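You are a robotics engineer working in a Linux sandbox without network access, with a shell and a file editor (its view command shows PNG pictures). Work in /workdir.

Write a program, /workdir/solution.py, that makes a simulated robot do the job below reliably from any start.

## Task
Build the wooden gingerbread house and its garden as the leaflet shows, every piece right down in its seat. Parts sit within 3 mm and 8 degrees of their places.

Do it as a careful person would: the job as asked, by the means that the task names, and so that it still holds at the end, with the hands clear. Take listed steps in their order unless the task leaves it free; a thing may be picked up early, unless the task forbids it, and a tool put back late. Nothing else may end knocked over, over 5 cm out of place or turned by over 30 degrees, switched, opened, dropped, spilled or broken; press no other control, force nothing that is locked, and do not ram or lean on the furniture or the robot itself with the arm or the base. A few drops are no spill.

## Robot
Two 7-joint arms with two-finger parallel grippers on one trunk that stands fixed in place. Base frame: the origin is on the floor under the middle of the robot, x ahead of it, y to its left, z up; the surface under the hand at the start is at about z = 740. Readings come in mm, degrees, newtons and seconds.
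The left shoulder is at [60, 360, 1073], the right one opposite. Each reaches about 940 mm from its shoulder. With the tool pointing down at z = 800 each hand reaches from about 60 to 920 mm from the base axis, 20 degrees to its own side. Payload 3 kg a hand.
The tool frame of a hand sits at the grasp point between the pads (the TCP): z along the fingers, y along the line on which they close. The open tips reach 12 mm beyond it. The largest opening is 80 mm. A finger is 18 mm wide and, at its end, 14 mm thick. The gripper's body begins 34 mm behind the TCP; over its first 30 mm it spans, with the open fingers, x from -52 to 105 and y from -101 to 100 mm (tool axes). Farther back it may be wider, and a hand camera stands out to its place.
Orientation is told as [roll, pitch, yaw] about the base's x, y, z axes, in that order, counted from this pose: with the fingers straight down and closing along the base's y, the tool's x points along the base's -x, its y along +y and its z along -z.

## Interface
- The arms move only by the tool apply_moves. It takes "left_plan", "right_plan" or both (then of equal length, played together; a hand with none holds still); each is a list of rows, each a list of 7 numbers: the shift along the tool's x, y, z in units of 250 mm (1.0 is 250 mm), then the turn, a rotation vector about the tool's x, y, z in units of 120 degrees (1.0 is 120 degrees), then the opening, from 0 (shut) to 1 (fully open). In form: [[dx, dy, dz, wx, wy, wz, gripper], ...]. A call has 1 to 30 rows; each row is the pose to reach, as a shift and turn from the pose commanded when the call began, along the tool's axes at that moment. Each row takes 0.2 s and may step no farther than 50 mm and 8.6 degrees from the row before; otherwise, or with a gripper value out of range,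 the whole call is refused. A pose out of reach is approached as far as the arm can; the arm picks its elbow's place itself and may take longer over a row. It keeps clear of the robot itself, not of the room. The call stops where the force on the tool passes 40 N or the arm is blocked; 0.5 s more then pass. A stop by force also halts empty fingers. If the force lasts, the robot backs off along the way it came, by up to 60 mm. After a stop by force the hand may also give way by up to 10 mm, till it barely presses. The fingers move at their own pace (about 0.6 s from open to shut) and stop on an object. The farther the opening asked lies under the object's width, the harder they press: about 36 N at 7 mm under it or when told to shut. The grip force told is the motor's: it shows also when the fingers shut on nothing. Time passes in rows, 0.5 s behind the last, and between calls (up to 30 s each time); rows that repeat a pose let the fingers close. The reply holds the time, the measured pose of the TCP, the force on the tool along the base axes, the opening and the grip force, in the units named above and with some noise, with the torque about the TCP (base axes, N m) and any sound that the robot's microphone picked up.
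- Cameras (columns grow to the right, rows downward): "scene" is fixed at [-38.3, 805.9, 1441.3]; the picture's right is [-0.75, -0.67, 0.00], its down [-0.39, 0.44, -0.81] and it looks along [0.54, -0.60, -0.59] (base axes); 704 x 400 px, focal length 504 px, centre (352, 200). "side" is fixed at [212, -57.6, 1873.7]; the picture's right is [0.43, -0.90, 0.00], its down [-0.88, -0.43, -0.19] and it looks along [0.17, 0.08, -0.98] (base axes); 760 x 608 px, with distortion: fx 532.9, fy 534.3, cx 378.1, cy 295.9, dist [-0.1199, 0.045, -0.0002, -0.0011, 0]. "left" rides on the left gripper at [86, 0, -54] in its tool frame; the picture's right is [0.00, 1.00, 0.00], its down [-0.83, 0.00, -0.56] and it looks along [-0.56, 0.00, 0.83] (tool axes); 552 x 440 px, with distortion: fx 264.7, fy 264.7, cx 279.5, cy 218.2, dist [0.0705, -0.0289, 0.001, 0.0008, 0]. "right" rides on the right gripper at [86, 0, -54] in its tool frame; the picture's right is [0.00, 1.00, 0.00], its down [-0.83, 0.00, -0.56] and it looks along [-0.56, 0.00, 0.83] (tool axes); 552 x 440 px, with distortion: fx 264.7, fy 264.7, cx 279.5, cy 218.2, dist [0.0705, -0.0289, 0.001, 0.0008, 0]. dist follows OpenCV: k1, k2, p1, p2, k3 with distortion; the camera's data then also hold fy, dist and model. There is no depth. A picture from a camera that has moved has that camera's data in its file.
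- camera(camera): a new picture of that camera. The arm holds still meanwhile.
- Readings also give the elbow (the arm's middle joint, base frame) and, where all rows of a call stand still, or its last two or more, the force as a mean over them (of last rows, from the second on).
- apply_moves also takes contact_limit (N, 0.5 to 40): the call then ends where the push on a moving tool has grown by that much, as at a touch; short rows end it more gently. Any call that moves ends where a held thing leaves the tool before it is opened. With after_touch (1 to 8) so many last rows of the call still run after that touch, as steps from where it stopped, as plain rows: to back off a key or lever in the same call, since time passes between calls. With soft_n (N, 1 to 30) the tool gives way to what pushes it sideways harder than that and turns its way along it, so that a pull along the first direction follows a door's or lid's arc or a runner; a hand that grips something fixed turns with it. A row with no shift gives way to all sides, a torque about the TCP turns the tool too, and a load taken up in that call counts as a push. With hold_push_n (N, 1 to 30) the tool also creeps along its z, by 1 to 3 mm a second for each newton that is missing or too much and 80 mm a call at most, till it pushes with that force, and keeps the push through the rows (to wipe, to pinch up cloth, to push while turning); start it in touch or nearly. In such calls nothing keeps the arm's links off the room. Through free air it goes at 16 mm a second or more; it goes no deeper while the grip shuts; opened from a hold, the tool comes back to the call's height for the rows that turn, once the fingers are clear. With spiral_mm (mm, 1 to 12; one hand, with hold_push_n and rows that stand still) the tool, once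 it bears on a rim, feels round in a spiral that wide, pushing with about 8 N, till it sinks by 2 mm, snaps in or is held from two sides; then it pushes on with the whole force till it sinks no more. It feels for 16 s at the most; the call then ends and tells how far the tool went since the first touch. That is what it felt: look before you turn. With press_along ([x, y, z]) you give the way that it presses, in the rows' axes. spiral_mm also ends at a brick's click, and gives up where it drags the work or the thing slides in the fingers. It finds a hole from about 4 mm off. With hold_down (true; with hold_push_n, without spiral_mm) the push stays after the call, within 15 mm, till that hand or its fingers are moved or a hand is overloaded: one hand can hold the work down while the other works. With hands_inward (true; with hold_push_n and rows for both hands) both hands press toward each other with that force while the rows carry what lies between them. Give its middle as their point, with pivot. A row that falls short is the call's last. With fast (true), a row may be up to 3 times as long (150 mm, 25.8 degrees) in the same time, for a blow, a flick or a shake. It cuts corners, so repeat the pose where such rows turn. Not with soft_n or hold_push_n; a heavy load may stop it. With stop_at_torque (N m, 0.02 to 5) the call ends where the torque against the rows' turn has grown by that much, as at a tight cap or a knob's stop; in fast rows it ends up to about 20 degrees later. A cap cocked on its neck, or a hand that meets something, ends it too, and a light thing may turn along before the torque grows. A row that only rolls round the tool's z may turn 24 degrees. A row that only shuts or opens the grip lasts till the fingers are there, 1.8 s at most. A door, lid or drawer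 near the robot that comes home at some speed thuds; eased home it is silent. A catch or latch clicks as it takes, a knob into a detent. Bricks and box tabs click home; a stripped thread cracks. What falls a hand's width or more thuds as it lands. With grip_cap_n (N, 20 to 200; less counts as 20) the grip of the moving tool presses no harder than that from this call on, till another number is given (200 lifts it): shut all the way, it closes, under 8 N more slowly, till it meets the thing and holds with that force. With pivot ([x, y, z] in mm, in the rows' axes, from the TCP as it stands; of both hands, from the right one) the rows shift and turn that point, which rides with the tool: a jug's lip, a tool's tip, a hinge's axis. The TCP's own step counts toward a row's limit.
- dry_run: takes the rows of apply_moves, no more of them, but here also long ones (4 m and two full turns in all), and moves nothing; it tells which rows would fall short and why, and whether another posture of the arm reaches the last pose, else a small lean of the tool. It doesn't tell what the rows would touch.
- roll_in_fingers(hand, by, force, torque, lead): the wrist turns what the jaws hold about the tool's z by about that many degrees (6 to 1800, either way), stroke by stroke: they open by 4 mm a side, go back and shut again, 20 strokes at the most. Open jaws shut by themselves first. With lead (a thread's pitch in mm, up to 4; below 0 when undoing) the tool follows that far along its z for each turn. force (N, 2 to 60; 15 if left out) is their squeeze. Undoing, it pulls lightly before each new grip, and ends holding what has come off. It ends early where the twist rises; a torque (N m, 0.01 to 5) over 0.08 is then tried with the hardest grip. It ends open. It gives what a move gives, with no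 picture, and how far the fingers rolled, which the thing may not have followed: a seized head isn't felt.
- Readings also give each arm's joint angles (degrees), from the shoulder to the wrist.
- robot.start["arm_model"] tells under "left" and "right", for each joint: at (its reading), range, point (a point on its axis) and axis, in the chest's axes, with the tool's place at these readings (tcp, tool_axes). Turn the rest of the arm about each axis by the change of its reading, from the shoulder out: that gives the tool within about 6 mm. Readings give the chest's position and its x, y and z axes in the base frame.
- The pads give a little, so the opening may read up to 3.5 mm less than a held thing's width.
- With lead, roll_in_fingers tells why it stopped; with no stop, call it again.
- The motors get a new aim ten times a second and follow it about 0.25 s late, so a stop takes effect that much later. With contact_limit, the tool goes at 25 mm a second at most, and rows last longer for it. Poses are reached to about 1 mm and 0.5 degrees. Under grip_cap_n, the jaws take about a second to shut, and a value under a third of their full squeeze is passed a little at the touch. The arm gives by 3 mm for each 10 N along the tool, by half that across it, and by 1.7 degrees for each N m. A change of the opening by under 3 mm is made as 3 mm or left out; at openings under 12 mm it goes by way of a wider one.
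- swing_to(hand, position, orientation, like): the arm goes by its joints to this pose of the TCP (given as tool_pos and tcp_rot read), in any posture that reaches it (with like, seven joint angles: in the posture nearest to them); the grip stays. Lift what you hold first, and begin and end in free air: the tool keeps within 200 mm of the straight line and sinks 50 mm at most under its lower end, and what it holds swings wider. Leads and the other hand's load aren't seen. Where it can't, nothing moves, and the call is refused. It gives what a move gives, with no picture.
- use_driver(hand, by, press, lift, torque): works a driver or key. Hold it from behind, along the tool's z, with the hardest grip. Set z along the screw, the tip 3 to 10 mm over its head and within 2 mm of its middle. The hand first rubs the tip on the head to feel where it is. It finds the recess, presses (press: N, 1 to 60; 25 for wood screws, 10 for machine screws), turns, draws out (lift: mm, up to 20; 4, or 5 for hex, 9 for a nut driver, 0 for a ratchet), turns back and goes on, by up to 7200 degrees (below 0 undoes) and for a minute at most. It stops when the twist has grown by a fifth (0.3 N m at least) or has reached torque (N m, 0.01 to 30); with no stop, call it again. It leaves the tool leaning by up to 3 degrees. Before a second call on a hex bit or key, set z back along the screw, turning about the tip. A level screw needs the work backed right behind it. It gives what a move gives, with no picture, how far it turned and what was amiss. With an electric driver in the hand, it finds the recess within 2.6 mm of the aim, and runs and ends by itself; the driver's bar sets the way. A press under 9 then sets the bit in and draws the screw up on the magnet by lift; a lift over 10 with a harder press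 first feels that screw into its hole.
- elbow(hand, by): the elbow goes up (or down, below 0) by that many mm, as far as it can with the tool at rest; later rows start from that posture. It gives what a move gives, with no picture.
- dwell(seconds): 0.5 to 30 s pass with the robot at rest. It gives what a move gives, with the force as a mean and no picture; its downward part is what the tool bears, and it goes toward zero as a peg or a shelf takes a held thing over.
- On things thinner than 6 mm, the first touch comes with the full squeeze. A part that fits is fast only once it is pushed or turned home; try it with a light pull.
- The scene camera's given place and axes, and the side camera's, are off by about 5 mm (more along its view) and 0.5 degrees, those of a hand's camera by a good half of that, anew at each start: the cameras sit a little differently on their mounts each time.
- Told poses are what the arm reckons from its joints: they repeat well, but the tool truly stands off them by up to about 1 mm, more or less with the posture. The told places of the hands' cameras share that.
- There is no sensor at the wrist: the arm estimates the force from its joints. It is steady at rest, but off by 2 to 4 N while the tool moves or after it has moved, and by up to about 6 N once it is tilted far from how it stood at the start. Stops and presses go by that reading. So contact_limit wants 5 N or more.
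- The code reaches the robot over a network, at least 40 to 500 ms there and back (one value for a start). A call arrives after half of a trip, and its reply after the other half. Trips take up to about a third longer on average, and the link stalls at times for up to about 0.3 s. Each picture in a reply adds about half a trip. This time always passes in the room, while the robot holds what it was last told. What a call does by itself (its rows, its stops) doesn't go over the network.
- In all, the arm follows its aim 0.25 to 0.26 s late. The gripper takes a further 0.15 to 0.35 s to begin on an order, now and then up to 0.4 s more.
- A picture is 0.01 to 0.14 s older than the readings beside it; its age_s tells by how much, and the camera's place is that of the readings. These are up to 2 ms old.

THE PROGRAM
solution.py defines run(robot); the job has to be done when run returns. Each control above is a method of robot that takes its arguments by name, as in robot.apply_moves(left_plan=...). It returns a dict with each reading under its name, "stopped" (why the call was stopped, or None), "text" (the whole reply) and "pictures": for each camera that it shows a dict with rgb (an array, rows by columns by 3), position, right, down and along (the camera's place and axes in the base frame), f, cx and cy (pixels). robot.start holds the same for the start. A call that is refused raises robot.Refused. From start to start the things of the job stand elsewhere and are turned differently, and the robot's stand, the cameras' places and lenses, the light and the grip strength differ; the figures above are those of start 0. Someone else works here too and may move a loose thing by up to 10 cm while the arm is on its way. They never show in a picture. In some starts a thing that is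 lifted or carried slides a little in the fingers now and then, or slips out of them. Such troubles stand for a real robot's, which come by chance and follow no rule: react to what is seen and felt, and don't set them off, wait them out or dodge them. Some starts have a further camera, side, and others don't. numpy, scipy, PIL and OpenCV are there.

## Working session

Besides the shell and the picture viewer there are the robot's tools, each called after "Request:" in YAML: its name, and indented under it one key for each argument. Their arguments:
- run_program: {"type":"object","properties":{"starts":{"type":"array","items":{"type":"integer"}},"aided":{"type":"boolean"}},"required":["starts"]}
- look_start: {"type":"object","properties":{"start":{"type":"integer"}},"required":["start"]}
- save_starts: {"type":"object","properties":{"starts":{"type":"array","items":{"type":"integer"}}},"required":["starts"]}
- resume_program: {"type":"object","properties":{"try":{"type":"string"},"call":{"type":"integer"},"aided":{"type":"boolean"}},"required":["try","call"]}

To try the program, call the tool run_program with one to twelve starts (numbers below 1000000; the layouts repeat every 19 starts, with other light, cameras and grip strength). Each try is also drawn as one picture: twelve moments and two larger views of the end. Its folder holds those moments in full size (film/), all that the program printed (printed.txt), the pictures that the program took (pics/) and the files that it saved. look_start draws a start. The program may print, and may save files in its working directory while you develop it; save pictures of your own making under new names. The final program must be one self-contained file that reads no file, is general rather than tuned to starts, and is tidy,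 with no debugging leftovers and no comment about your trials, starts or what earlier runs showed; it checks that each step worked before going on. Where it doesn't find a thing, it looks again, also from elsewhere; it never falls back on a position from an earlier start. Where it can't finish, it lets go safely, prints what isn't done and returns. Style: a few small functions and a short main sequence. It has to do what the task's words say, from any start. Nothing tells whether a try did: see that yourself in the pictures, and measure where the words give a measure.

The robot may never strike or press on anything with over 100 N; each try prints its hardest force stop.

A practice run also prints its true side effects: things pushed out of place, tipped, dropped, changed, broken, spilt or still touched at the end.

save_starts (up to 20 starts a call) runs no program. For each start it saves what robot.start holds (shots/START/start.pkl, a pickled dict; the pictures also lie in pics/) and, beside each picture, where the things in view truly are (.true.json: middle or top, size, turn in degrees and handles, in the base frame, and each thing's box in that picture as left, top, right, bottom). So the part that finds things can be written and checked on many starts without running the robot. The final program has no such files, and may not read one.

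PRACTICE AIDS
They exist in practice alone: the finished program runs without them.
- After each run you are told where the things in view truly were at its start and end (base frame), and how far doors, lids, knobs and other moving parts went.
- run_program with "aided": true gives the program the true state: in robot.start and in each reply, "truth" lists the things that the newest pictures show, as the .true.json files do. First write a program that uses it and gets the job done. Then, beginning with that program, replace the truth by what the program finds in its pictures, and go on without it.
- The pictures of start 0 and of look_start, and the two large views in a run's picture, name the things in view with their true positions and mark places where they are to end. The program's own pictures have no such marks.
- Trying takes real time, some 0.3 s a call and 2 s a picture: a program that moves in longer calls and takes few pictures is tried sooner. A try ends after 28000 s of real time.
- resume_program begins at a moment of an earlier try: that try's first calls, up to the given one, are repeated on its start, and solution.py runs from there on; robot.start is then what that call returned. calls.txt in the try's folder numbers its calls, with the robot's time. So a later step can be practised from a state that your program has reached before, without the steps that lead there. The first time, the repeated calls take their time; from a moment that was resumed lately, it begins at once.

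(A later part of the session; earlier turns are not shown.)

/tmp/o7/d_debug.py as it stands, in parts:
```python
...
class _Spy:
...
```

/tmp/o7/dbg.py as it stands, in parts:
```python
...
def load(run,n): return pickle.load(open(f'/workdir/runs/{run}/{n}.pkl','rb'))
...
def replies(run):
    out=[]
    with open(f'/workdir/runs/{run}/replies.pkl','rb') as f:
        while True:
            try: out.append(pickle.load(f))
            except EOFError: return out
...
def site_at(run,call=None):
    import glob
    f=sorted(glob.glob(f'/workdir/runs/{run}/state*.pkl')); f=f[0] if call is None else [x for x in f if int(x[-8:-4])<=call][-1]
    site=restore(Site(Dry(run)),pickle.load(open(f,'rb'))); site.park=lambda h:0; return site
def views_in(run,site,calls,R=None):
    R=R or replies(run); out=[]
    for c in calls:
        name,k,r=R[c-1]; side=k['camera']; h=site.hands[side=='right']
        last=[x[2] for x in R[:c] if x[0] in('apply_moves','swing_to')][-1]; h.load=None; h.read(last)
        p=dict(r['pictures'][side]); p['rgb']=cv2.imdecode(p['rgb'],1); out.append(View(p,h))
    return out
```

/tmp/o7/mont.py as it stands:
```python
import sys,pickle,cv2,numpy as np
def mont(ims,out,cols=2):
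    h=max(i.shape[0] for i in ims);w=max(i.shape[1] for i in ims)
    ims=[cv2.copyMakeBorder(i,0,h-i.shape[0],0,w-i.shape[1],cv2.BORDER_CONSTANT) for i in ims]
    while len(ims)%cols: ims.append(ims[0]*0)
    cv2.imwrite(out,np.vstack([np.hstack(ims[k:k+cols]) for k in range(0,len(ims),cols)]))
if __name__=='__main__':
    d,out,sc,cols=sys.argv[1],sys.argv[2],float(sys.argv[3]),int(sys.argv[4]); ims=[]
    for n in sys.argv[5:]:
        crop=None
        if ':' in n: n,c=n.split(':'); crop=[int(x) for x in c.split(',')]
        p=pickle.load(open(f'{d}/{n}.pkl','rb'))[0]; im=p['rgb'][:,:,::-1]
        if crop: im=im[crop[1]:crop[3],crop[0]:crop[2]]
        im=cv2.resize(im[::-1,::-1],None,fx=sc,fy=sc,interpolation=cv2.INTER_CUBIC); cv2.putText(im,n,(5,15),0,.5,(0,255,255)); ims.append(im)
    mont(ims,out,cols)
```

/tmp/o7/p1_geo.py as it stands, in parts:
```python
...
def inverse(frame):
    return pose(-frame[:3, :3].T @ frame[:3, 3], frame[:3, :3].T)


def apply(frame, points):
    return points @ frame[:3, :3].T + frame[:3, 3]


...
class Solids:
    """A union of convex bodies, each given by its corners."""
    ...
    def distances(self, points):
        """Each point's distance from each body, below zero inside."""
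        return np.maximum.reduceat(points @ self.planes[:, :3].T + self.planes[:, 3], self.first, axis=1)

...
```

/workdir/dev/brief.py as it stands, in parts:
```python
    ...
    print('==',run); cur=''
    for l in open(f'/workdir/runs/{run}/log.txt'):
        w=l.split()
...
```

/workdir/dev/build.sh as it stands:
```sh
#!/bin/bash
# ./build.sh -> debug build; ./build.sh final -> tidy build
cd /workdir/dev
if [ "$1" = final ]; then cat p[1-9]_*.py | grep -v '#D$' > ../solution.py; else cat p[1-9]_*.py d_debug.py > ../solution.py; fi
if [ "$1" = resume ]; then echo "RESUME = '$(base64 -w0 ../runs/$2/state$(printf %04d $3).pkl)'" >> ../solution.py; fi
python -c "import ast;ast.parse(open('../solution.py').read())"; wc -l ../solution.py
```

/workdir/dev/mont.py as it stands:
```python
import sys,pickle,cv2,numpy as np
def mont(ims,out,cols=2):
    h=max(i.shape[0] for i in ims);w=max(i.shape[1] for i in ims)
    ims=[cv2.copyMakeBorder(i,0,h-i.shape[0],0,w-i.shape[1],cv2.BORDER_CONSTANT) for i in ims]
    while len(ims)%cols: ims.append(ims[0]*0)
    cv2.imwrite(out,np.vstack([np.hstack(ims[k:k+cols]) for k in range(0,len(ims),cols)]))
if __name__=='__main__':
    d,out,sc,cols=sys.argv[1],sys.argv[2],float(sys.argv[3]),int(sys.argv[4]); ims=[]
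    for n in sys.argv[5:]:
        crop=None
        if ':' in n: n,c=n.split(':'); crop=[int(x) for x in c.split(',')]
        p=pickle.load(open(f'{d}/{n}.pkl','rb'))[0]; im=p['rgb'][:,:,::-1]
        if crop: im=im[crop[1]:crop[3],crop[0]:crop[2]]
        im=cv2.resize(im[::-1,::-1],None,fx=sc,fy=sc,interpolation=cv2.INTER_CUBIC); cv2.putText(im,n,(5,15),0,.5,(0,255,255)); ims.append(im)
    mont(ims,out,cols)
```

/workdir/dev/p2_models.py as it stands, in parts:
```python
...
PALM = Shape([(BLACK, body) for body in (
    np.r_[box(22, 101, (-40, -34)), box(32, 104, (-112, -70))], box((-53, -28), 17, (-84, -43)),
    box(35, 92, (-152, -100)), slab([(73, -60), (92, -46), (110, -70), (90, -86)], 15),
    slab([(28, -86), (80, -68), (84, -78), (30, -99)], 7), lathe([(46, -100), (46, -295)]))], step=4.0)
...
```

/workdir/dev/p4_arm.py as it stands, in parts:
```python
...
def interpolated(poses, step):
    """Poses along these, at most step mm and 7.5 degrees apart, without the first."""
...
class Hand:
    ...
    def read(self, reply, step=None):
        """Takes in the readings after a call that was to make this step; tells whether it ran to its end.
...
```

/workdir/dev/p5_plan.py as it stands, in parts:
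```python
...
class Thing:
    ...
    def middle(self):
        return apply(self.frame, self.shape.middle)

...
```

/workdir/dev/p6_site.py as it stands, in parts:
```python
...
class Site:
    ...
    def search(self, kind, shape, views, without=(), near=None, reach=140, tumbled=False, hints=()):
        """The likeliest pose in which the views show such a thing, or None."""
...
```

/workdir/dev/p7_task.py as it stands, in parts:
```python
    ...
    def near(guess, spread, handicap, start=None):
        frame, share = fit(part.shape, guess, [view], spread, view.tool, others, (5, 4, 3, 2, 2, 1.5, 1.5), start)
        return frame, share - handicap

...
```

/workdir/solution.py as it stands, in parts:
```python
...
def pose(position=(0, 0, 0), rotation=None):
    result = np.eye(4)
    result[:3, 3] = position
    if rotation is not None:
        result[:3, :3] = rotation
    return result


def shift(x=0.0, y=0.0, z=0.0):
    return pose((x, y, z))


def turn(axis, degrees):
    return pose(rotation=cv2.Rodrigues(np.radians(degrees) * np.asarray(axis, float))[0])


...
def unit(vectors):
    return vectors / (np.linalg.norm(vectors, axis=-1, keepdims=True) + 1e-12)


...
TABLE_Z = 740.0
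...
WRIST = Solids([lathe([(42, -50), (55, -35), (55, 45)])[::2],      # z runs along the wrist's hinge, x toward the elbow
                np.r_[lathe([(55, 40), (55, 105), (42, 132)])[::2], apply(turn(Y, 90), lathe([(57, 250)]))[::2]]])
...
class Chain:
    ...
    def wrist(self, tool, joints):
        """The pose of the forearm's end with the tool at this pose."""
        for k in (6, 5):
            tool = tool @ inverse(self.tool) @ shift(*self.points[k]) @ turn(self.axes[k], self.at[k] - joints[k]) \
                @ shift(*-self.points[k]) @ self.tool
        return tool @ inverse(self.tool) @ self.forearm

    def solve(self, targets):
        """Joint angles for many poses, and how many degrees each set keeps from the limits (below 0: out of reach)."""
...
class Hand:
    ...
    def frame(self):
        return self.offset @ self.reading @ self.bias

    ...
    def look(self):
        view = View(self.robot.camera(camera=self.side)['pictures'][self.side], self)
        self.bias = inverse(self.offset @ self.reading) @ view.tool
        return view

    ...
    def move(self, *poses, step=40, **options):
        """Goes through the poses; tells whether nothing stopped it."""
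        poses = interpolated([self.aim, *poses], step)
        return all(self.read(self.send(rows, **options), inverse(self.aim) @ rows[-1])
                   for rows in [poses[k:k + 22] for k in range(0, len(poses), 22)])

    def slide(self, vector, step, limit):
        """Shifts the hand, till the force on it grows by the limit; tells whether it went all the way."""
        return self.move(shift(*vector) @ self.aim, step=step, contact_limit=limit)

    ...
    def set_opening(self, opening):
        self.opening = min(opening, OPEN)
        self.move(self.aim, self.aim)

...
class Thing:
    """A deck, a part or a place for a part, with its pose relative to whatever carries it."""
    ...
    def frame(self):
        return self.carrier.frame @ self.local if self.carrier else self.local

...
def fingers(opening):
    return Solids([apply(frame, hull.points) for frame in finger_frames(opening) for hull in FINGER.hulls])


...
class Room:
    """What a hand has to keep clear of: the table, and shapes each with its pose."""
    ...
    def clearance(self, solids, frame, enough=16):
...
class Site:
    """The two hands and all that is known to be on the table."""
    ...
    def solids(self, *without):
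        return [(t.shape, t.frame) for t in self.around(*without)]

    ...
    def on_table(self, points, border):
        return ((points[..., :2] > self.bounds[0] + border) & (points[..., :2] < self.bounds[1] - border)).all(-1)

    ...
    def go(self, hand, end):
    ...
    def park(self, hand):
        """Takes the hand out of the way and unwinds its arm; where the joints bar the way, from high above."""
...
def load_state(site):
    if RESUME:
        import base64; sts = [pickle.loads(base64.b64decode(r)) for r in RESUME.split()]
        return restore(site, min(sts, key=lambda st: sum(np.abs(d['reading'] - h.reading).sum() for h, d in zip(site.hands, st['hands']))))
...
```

```bash
cd /workdir/dev; ls -d ../runs/0{1,2,3}*/replies.pkl | wc -l; cat > t68.py <<'EOF'
# for every gumdrop/fence/lollipop leg with the roof on: roof points near the hand, in the tool frame
from dbg import *
import glob,re
out={}
for run in sys.argv[1:]:
    try:
        R=replies(run); log=open(f'/workdir/runs/{run}/log.txt').read().split('\n')
        legs=[(int(re.search(r' c(\d+)',l).group(1)),l) for l in log if ' LEG ' in l]
        end=[float(l.split(']')[1].split()[0]) for l in log[-30:] if 'refit roof' in l]
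        print(run,'end shares',end)
        for (c0,l),(c1,_) in zip(legs,legs[1:]+[(len(R),'')]):
            if not('goal' in l and re.search('LEG (gumdrop|fence|lollipop)',l)): continue
            site=site_at(run,c0); B=site.decks['board'].frame
            house=[t for t in site.things if t.place in site.seats and t.kind in('roof','beam')]
            frames=[];prev=None;side=l.split()[5]; h=site.hands[side=='right']; h.load=None
            for c in range(c0,c1):
                name,k,r=R[c]
                if name=='apply_moves' and side+'_plan' in k:
                    h.read(r); f=h.frame
                    if prev is not None and np.linalg.norm((f-prev)[:3,3])<70: frames+=interpolated([prev,f],2)
                    prev=f
            rec={}
            for t in house:
                pts=apply(t.frame,np.r_[t.shape.edges[t.shape.signs==0],t.shape.corners]); P=np.concatenate([apply(inverse(f),pts) for f in frames]) if frames else np.zeros((0,3))
                P=P[PALM.distances(P).min(1)<30] if len(P) else P
                rec[t.kind,int(np.sign(round(apply(inverse(B),t.middle)[0]/20)))]=P
            out[run,c0,l.split()[4],side,l.split('[')[1].split(']')[0].split()[4]]=rec
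    except Exception as e: print(run,'ERR',repr(e)[:80])
pickle.dump(out,open('/tmp/near.pkl','wb'))
EOF
OMP_NUM_THREADS=1 timeout 560 python t68.py $(cd ../runs; ls -d 01[5-9]* 02* 03*) 2>&1 | cut -c1-100
```

```text
57
015_start10 end shares [0.9, 0.87]
015_start11 end shares [0.94, 0.91]
015_start12 end shares []
015_start13 end shares [0.86, 0.85]
016_start12 end shares [0.86, 0.88]
016_start14 end shares []
016_start17 end shares []
016_start3 end shares [0.91, 0.92]
017_start14 end shares [0.9, 0.93]
017_start15 end shares [0.88, 0.9]
017_start16 end shares [0.9, 0.91]
017_start18 end shares []
018_start19 end shares [0.91, 0.91]
018_start20 end shares [0.91, 0.86]
018_start21 end shares [0.89, 0.89]
018_start23 end shares [0.89, 0.9]
019_start5 end shares [0.89]
019_start6 end shares [0.92]
019_start7 end shares []
019_start8 end shares [0.91]
020_start10 end shares [0.9, 0.88]
020_start11 end shares []
020_start7 end shares [0.93]
020_start9 end shares []
021_start7 end shares []
022_start10 end shares []
023_start9 end shares []
024_start11 end shares []
025_start10 end shares []
026_start22 end shares [0.79, 0.79]
026_start24 end shares [0.89, 0.9]
026_start25 end shares [0.78, 0.82]
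026_start26 end shares [0.86, 0.86]
027_start27 end shares [0.84, 0.84]
027_start28 end shares [0.87, 0.89]
027_start29 end shares [0.91, 0.86]
027_start30 end shares [0.85, 0.79]
028_start31 end shares []
028_start32 end shares [0.89, 0.9]
028_start33 end shares [0.72, 0.82]
028_start34 end shares [0.89, 0.91]
029_start31 end shares [0.85, 0.86]
030_start35 end shares [0.9, 0.38]
030_start36 end shares [0.88, 0.33]
030_start37 end shares [0.91, 0.92]
030_start50 end shares [0.92, 0.92]
```

```bash
cd /workdir/dev; cat > t69.py <<'EOF'
from dbg import *
out=pickle.load(open('/tmp/near.pkl','rb'))
b0=PALM.hulls[0].points; b1=PALM.hulls[1].points
H=Solids([np.r_[b0,b1]])
rows=[]
for key,rec in out.items():
    if key[2]!='gumdrop' or abs(float(key[4]))<30: continue
    for (k,s),P in rec.items():
        if not len(P) or k!='roof': continue
        d=PALM.distances(P); dh=H.distances(P)[:,0]
        rows.append((key[0][4:],key[1],key[3],key[4],k,s,d[:,0].min().round(1),P[d[:,0].argmin()].round(),d[:,1].min().round(1),P[d[:,1].argmin()].round(),dh.min().round(1),P[dh.argmin()].round()))
for col in (6,8,10):
    print('sorted by',col, len(rows))
    for r in sorted(rows,key=lambda r:r[col])[:14]: print(*r, '<<<<' if (r[0],r[1],r[5]) in (('start35',681,-1),('start36',603,-1)) else '')
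print([r for r in rows if (r[0],r[1]) in (('start35',681),('start36',603))])
EOF
OMP_NUM_THREADS=1 python t69.py | sed 's/np.float64//g; s/array//g'
```

```text
sorted by 6 135
start35 681 left -37. roof 1 3.8 [ -25. -104.  -30.] 20.9 [-39. -38. -27.] 2.0 [-46. -40. -39.] 
start20 618 left -37. roof -1 4.2 [-26. 105. -31.] 20.9 [-36.  38. -27.] 1.4 [-45.  41. -39.] 
start21 468 right -37. roof -1 4.3 [-26. 104. -31.] 19.8 [-37.  37. -28.] 1.1 [-45.  41. -40.] 
start12 443 left -37. roof 1 4.5 [ -25. -105.  -30.] 21.2 [-72. -38. -68.] 2.8 [-47. -39. -39.] 
start11 425 left -37. roof 1 4.6 [ -25. -105.  -29.] 20.2 [-73. -37. -68.] 3.4 [-48. -39. -39.] 
start28 471 right -37. roof -1 4.8 [-25. 104. -29.] 22.6 [-63.  40. -61.] 2.5 [-46.  42. -38.] 
start31 489 right -37. roof 1 4.9 [ -26. -106.  -31.] 20.1 [-72. -37. -71.] 4.3 [-47. -43. -37.] 
start36 603 left -37. roof -1 5.0 [-26. 105. -30.] 21.7 [-40.  39. -27.] 2.8 [-45.  44. -38.] <<<<
start16 504 right -37. roof 1 5.2 [ -26. -104.  -29.] 20.7 [-64. -38. -59.] 3.7 [-48. -39. -38.] 
start3 460 left -40. roof 1 5.3 [ -26. -106.  -30.] 20.5 [-42. -37. -28.] 4.7 [-49. -38. -37.] 
start32 473 right -37. roof -1 5.3 [-26. 105. -29.] 22.0 [-40.  39. -28.] 3.2 [-47.  41. -38.] 
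start35 723 right -37. roof -1 5.3 [-26. 105. -29.] 21.9 [-66.  39. -60.] 3.2 [-46.  44. -38.] 
start37 728 right -37. roof -1 5.3 [-26. 105. -29.] 20.9 [-63.  38. -59.] 3.2 [-47.  40. -38.] 
start12 478 right -37. roof -1 5.4 [-26. 106. -29.] 21.5 [-42.  39. -29.] 3.9 [-48.  40. -38.] 
sorted by 8 135
start35 681 left -37. roof -1 19.1 [-37.  -5. -15.] 0.3 [-53. -17. -44.] 0.1 [-53. -18. -43.] <<<<
start21 468 right -37. roof 1 18.2 [-36.   4. -16.] 0.6 [-54.  16. -42.] 0.8 [-54.  16. -42.] 
start20 618 left -37. roof 1 18.6 [-36.   7. -16.] 1.2 [-54.  17. -42.] 1.5 [-54.  17. -42.] 
start16 504 right -37. roof -1 19.3 [-37.  -7. -15.] 1.4 [-54. -18. -42.] 1.8 [-55. -17. -42.] 
start28 471 right -37. roof 1 20.0 [-37.   7. -15.] 1.4 [-54.  17. -42.] 1.8 [-54.  17. -42.] 
start29 417 left -37. roof -1 18.7 [-36. -11. -16.] 1.5 [-54. -18. -42.] 1.9 [-55. -17. -42.] 
start10 435 left -37. roof -1 18.6 [-36.  -7. -16.] 1.7 [-55. -18. -41.] 2.1 [-55. -18. -41.] 
start36 603 left -37. roof 1 20.4 [-38.  -0. -14.] 1.7 [-55.  18. -42.] 2.0 [-54.  19. -41.] 
start13 468 left -37. roof 1 15.9 [-34.  30. -18.] 1.8 [-55.  19. -42.] 2.4 [-55.  18. -41.] 
start14 476 right -37. roof -1 19.8 [-37.  -3. -15.] 1.8 [-55. -18. -42.] 2.2 [-54. -20. -41.] 
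start18 514 right -37. roof 1 19.6 [-37.   6. -15.] 1.8 [-54.  19. -41.] 1.9 [-54.  19. -41.] 
start26 418 left -37. roof -1 19.5 [-37.  -7. -15.] 1.8 [-55. -19. -42.] 2.0 [-55. -16. -42.] 
start27 576 right -37. roof 1 19.9 [-37.   7. -15.] 1.8 [-55.  13. -41.] 2.0 [-55.  17. -42.] 
start32 473 right -37. roof 1 20.5 [-38.   4. -14.] 1.9 [-55.  19. -42.] 2.3 [-54.  18. -41.] 
sorted by 10 135
start35 681 left -37. roof -1 19.1 [-37.  -5. -15.] 0.3 [-53. -17. -44.] 0.1 [-53. -18. -43.] <<<<
start21 468 right -37. roof 1 18.2 [-36.   4. -16.] 0.6 [-54.  16. -42.] 0.8 [-54.  16. -42.] 
start21 468 right -37. roof -1 4.3 [-26. 104. -31.] 19.8 [-37.  37. -28.] 1.1 [-45.  41. -40.] 
start20 618 left -37. roof -1 4.2 [-26. 105. -31.] 20.9 [-36.  38. -27.] 1.4 [-45.  41. -39.] 
start20 618 left -37. roof 1 18.6 [-36.   7. -16.] 1.2 [-54.  17. -42.] 1.5 [-54.  17. -42.] 
start16 504 right -37. roof -1 19.3 [-37.  -7. -15.] 1.4 [-54. -18. -42.] 1.8 [-55. -17. -42.] 
start28 471 right -37. roof 1 20.0 [-37.   7. -15.] 1.4 [-54.  17. -42.] 1.8 [-54.  17. -42.] 
start18 514 right -37. roof 1 19.6 [-37.   6. -15.] 1.8 [-54.  19. -41.] 1.9 [-54.  19. -41.] 
start29 417 left -37. roof -1 18.7 [-36. -11. -16.] 1.5 [-54. -18. -42.] 1.9 [-55. -17. -42.] 
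start26 418 left -37. roof -1 19.5 [-37.  -7. -15.] 1.8 [-55. -19. -42.] 2.0 [-55. -16. -42.] 
start27 576 right -37. roof 1 19.9 [-37.   7. -15.] 1.8 [-55.  13. -41.] 2.0 [-55.  17. -42.] 
start35 681 left -37. roof 1 3.8 [ -25. -104.  -30.] 20.9 [-39. -38. -27.] 2.0 [-46. -40. -39.] 
start36 603 left -37. roof 1 20.4 [-38.  -0. -14.] 1.7 [-55.  18. -42.] 2.0 [-54.  19. -41.] 
start10 435 left -37. roof -1 18.6 [-36.  -7. -16.] 1.7 [-55. -18. -41.] 2.1 [-55. -18. -41.] 
[('start35', 681, 'left', '-37.', 'roof', 1, (3.8), ([ -25., -104.,  -30.]), (20.9), ([-39., -38., -27.]), (2.0), ([-46., -40., -39.])), ('start35', 681, 'left', '-37.', 'roof', -1, (19.1), ([-37.,  -5., -15.]), (0.3), ([-53., -17., -44.]), (0.1), ([-53., -18., -43.])), ('start36', 603, 'left', '-37.', 'roof', 1, (20.4), ([-38.,  -0., -14.]), (1.7), ([-55.,  18., -42.]), (2.0), ([-54.,  19., -41.])), ('start36', 603, 'left', '-37.', 'roof', -1, (5.0), ([-26., 105., -30.]), (21.7), ([-40.,  39., -27.]), (2.8), ([-45.,  44., -38.]))]
```

```bash
cd /workdir/dev; rm -rf old8; mkdir old8; cp p[1-9]_*.py d_debug.py old8/; ls ../runs/030_start50/state*.pkl | tail -2; tail -3 ../runs/030_start50/calls.txt | cut -c1-150; cat > e_probe.py <<'EOF'

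def run(robot):
    robot = _Spy(robot); site = Site(robot); hand = site.hands[1]
    site.things = [Thing('board', shift(665, 94, 758) @ turn(Z, -80))]
    for t in robot.start['truth']: 
        c = t.get('centre') or t.get('middle')
        site.things.append(Thing('gable', shift(c[0], c[1], 740)))
    site.park(site.hands[0])
    hand.opening = 0; hand.set_opening(0); hand.look()
    for n in [(0,0,1),(-.8,0,.6),(-.85,0,.53),(-.92,0,.39),(-.82,.2,.53),(-.82,-.2,.53),(-.74,.38,.55),(-.74,-.38,.55),(-.6,.55,.58),(-.6,-.55,.58),(-.35,.65,.67),(-.35,-.65,.67),(0,.7,.7),(0,-.7,.7),(.66,0,.75),(.8,0,.6)]:
        n = unit(np.array(n, float)); h = max((PALM.corners @ n).max(), (fingers(0).corners @ n).max())
        R0 = pose(rotation=Rotation.align_vectors([-Z], [n])[0].as_matrix())
        tools = np.array([shift(x, y, TABLE_Z + h) @ turn(Z, a) @ R0 for a in range(0, 360, 15) for x, y in ((400, -330), (380, -250), (420, -400))])
        J, M = hand.chain.solve(tools); room = Room(site.solids())
        ok = [k for k in np.argsort(-M) if room.clearance(WRIST, hand.chain.wrist(tools[k], J[k]), 30) > 20 and room.clearance(PALM, shift(z=20) @ tools[k], 30) > 19]
        try:
            tool = tools[ok[0]]
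            site.go(hand, shift(z=60) @ tool); hand.move(shift(z=16) @ tool, step=10); hand.move(hand.aim, hand.aim)
            hand.slide((0, 0, -30), 1, 6)
            r = robot.dwell(seconds=0.6); hand.read(r)
            m = -hand.frame[2, :3]
            print(m.round(3), 'true', round(hand.frame[2, 3] - TABLE_Z, 1), 'model', round(max((PALM.corners @ m).max(), (fingers(0).corners @ m).max()), 1), 'tips', round((fingers(0).corners @ m).max(), 1), r['right_ft_force'], r['right_wrist_torque'], M[ok[0]].round())
            hand.move(shift(z=80) @ hand.aim)
        except Exception as e: print(n, repr(e))
EOF
./build.sh; cat e_probe.py >> ../solution.py; python - <<'EOF'
import json
d=json.load(open('/workdir/shots/18/pics/000_scene.true.json'))
for t in d['things']: print(t.get('name'),t.get('centre'))
EOF
```

```text
../runs/030_start50/state0654.pkl
../runs/030_start50/state0687.pkl
759 1104.7 s dry_run
760 1109.7 s apply_moves
761 1111.0 s apply_moves
2345 ../solution.py
snowy base board [665.0, 94.0, 749.0]
grooved corner post [644.0, -130.0, 787.0]
grooved corner post [641.0, -190.0, 787.0]
grooved corner post [639.0, -250.0, 787.0]
grooved corner post [637.0, -310.0, 787.0]
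window wall [651.0, 377.0, 788.0]
window wall [701.0, 381.0, 788.0]
door gable [751.0, 385.0, 809.0]
door gable [801.0, 389.0, 809.0]
white ridge beam [490.0, -5.0, 753.0]
roof panel [481.0, 325.0, 756.0]
roof panel [506.0, 478.0, 756.0]
red chimney [578.0, -456.0, 763.0]
wooden lollipop [712.0, -173.0, 791.0]
wooden lollipop [708.0, -273.0, 791.0]
wooden gumdrop [426.0, 174.0, 756.0]
```

View /workdir/runs/030_start37/film.png

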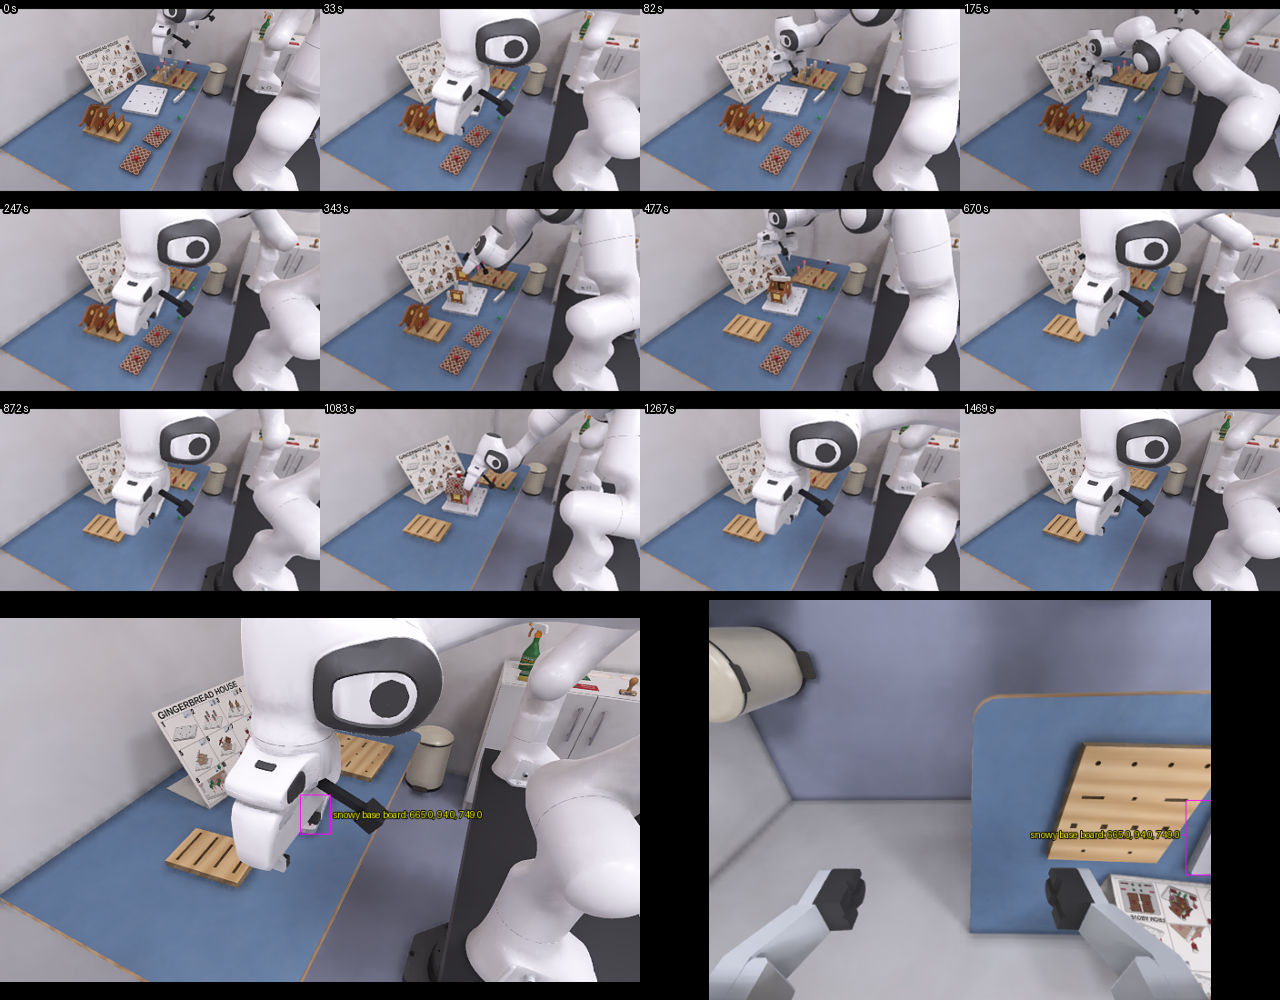

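```bash
cd /workdir/dev; python - <<'EOF'
exec(open('/workdir/dev/dbg.py').read())
s=site_at('030_start37'); print(s.bounds); print([(t.kind,t.middle.round()) for t in s.things if t.middle[1]>200])
EOF
```

```text
[[ 402.44 -511.41]
 [1055.84  670.68]]
[('rack', array([725., 383., 749.])), ('wall', array([650., 377., 788.])), ('wall', array([700., 381., 788.])), ('gable', array([750., 385., 809.])), ('gable', array([800., 389., 809.])), ('roof', array([480., 326., 757.])), ('roof', array([505., 479., 756.]))]
```

```bash
cd /workdir/dev; python - <<'EOF'
exec(open('/workdir/dev/dbg.py').read())
import glob
for run in sorted(glob.glob('/workdir/runs/02[678]*')+glob.glob('/workdir/runs/030*')+glob.glob('/workdir/runs/018*')):
    try: s=site_at(run[14:])
    except Exception as e: continue
    cloud=np.concatenate([apply(t.frame,t.shape.cloud) for t in s.things])[::5,:2]
    G=np.array([(x,y) for x in range(380,720,20) for y in range(-700,700,20)],float)
    d=np.linalg.norm(G[:,None]-cloud[None],axis=2).min(1); e=np.minimum((G-s.bounds[0]).min(1),(s.bounds[1]-G).min(1))
    k=np.argmax(np.minimum(d,e+60)); print(run[14:],s.bounds.round().ravel(),G[k],d[k].round(),e[k].round())
EOF
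```

```text
018_start19 [ 303. -512.  976.  669.] [380. 600.] 131.0 69.0
018_start20 [ 402. -563. 1054.  619.] [700. 540.] 126.0 79.0
018_start21 [ 354. -559. 1020.  622.] [640. 540.] 146.0 82.0
018_start23 [ 404. -513. 1061.  672.] [680. 600.] 141.0 72.0
026_start22 [ 403. -665. 1054.  521.] [660. 440.] 125.0 81.0
026_start24 [ 254. -460.  936.  721.] [700. 620.] 149.0 101.0
026_start25 [ 305. -663.  973.  523.] [700. 440.] 129.0 83.0
026_start26 [ 402. -613. 1065.  569.] [700. 520.] 109.0 49.0
027_start27 [ 355. -560. 1013.  620.] [680. 540.] 121.0 80.0
027_start28 [ 402. -514. 1062.  672.] [700. 620.] 104.0 52.0
027_start29 [ 300. -512.  975.  671.] [700. 560.] 164.0 111.0
027_start30 [ 354. -462. 1025.  720.] [660. 640.] 142.0 80.0
028_start31 [ 351. -512. 1016.  671.] [400. 500.] 114.0 49.0
028_start32 [ 405. -561. 1061.  620.] [700. 540.] 147.0 80.0
028_start33 [ 455. -662. 1070.  520.] [500. 360.] 108.0 45.0
028_start34 [ 352. -561. 1019.  621.] [700. 540.] 133.0 81.0
030_start35 [ 254. -612.  938.  569.] [700. 460.] 153.0 109.0
030_start36 [ 404. -609. 1066.  572.] [ 700. -520.] 129.0 89.0
030_start37 [ 402. -511. 1056.  671.] [680. 600.] 140.0 71.0
030_start50 [ 353. -512. 1015.  670.] [400. 500.] 115.0 47.0
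```

```bash
cd /workdir/dev; cat > e_probe.py <<'EOF'

def run(robot):
    robot = _Spy(robot); site = Site(robot); load_state(site); hand = site.hands[0]
    for h in site.hands: h.offset = h.bias = pose(); h.read(robot.start)
    site.park(site.hands[1])
    hand.opening = 0; hand.set_opening(0); hand.look()
    for n in [(0,0,1),(-.8,0,.6),(-.85,0,.53),(-.92,0,.39),(-.82,.2,.53),(-.82,-.2,.53),(-.74,.38,.55),(-.74,-.38,.55),(-.6,.55,.58),(-.6,-.55,.58),(-.35,.65,.67),(-.35,-.65,.67),(0,.7,.7),(0,-.7,.7),(.66,0,.75),(.8,0,.6)]:
        n = unit(np.array(n, float)); h = max((PALM.corners @ n).max(), (fingers(0).corners @ n).max())
        R0 = pose(rotation=Rotation.align_vectors([-Z], [n])[0].as_matrix()); low = PALM.corners[np.argmax(PALM.corners @ n)]
        tools = np.array([shift(x, y, TABLE_Z + h) @ turn(Z, a) @ R0 for a in range(0, 360, 15) for x, y in ((700, 560), (640, 560), (680, 500), (740, 540))])
        J, M = hand.chain.solve(tools); room = Room(site.solids())
        ok = [k for k in np.argsort(-M)[:40] if site.on_table(apply(tools[k], low), 25) and room.clearance(WRIST, hand.chain.wrist(tools[k], J[k]), 30) > 20 and room.clearance(PALM, shift(z=20) @ tools[k], 30) > 19]
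        try:
            tool = tools[ok[0]]
            site.go(hand, shift(z=60) @ tool); hand.move(shift(z=16) @ tool, step=10); hand.move(hand.aim, hand.aim); hand.look()
            hand.slide((0, 0, -36), 1, 6)
            r = robot.dwell(seconds=0.6); hand.read(r)
            m = -hand.frame[2, :3]
            print(m.round(3), 'true', round(hand.frame[2, 3] - TABLE_Z, 1), 'model', round(max((PALM.corners @ m).max(), (fingers(0).corners @ m).max()), 1), 'tips', round((fingers(0).corners @ m).max(), 1), r['left_ft_force'], r['left_wrist_torque'], M[ok[0]].round())
            hand.move(shift(z=80) @ hand.aim)
        except Exception as e: print(n, repr(e))
EOF
f=$(ls ../runs/027_start29/state*.pkl | head -1); n=$((10#${f: -8:4})); ./build.sh resume 027_start29 $n; cat e_probe.py >> ../solution.py
```

```text
2346 ../solution.py
```

Request:
run_program:
  starts: [29]
  aided: true

```text
start 29: the program ran to its end; ended at 242 s after 141 calls; force stops 0; side effects: none; picture: runs/031_start29/film.png
truly, at the start (base frame, mm): snowy base board middle [542.0, 89.0, 749.0], turned 176.0 degrees; grooved corner post middle [548.0, -125.0, 787.0], turned -90.0 degrees; grooved corner post middle [548.0, -185.0, 787.0], turned -90.0 degrees; grooved corner post middle [548.0, -245.0, 787.0], turned -90.0 degrees; grooved corner post middle [548.0, -305.0, 787.0], turned -90.0 degrees; window wall middle [530.0, 385.0, 788.0], turned -126.0 degrees; window wall middle [570.0, 356.0, 788.0], turned -126.0 degrees; door gable middle [611.0, 326.0, 809.0], turned -126.0 degrees; door gable middle [651.0, 297.0, 809.0], turned -126.0 degrees; white ridge beam middle [349.0, 59.0, 753.0], turned 173.0 degrees; roof panel middle [385.0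, 295.0, 756.0], turned 55.0 degrees; roof panel middle [423.0, 554.0, 756.0], turned -138.0 degrees; red chimney middle [513.0, -383.0, 751.0], turned -149.0 degrees; wooden lollipop middle [618.0, -165.0, 791.0], turned -90.0 degrees; wooden lollipop middle [618.0, -265.0, 791.0], turned -90.0 degrees; wooden gumdrop middle [341.0, 161.0, 756.0], turned 15.0 degrees
truly, at the end (base frame, mm): snowy base board middle [542.0, 89.0, 749.0], turned 176.0 degrees; grooved corner post middle [548.0, -125.0, 787.0], turned -90.0 degrees; grooved corner post middle [548.0, -185.0, 787.0], turned -90.0 degrees; grooved corner post middle [548.0, -245.0, 787.0], turned -90.0 degrees; grooved corner post middle [548.0, -305.0, 787.0], turned -90.0 degrees; window wall middle [530.0, 385.0, 788.0], turned -126.0 degrees; window wall middle [570.0, 356.0, 788.0], turned -126.0 degrees; door gable middle [611.0, 326.0, 809.0], turned -126.0 degrees; door gable middle [651.0, 297.0, 809.0], turned -126.0 degrees; white ridge beam middle [349.0, 59.0, 753.0], turned 173.0 degrees; roof panel middle [385.0, 295.0, 756.0], turned 55.0 degrees; roof panel middle [423.0, 554.0, 756.0], turned -138.0 degrees; red chimney middle [513.0, -383.0, 751.0], turned -149.0 degrees; wooden lollipop middle [618.0, -165.0, 791.0], turned -90.0 degrees; wooden lollipop middle [618.0, -265.0, 791.0], turned -90.0 degrees; wooden gumdrop middle [341.0, 161.0, 756.0], turned 15.0 degrees
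[-0.  0.  1.] true 12.0 model 12.0 tips 12.0 [0.3, -0.6, 0.5] [0.14, 0.17, 0.26] 58.0
[-0.8 -0.   0.6] true 14.2 model 16.6 tips 14.6 [0.9, -2.7, -2.1] [0.04, 0.12, -0.01] 46.0
[-0.85  0.    0.53] true 20.5 model 22.2 tips 14.3 [1.3, -2.9, -1.1] [0.14, 0.01, 0.02] 45.0
[-0.92 -0.    0.4 ] true 29.7 model 31.7 tips 13.3 [1.1, -3.0, 0.1] [0.21, 0.03, -0.05] 42.0
[-0.82  0.2   0.53] true 21.7 model 24.1 tips 16.8 [1.0, -0.5, -3.0] [-0.15, -0.02, -0.17] 44.0
[-0.82 -0.2   0.53] true 22.1 model 24.1 tips 16.8 [0.9, -0.8, -0.7] [0.1, 0.08, -0.16] 46.0
[-0.74  0.38  0.55] true 26.5 model 35.6 tips 18.8 [0.2, -3.3, -0.4] [-0.01, 0.17, 0.09] 46.0
[-0.74 -0.38  0.56] true 25.6 model 35.3 tips 18.8 [-0.1, -2.6, -0.2] [0.18, -0.05, -0.07] 46.0
[-0.6   0.55  0.58] true 39.5 model 49.0 tips 20.3 [0.4, -2.0, -0.9] [0.07, 0.03, -0.05] 49.0
[-0.6  -0.55  0.58] true 39.3 model 49.1 tips 20.2 [-1.1, -1.6, 0.2] [0.15, 0.09, 0.12] 38.0
[-0.35  0.65  0.68] true 40.9 model 49.9 tips 20.4 [-0.7, -2.3, 0.8] [0.23, 0.12, 0.03] 53.0
[-0.35 -0.65  0.68] true 41.3 model 49.9 tips 20.4 [-2.7, -0.6, 3.8] [-0.05, -0.24, 0.1] 41.0
[-0.    0.7   0.71] true 40.7 model 46.6 tips 18.4 [-0.9, -1.8, -0.4] [0.17, 0.1, 0.04] 52.0
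[ 0.   -0.7   0.71] true 40.2 model 46.9 tips 18.4 [-0.1, -1.8, 4.0] [0.08, -0.18, 0.04] 48.0
[0.65 0.   0.76] true 25.0 model 25.4 tips 15.2 [0.8, -1.0, 3.2] [0.31, 0.25, -0.12] 53.0
[0.8 0.  0.6] true 46.4 model 45.9 tips 14.6 [2.9, -1.6, -2.2] [-0.03, 0.17, -0.26] 48.0
```

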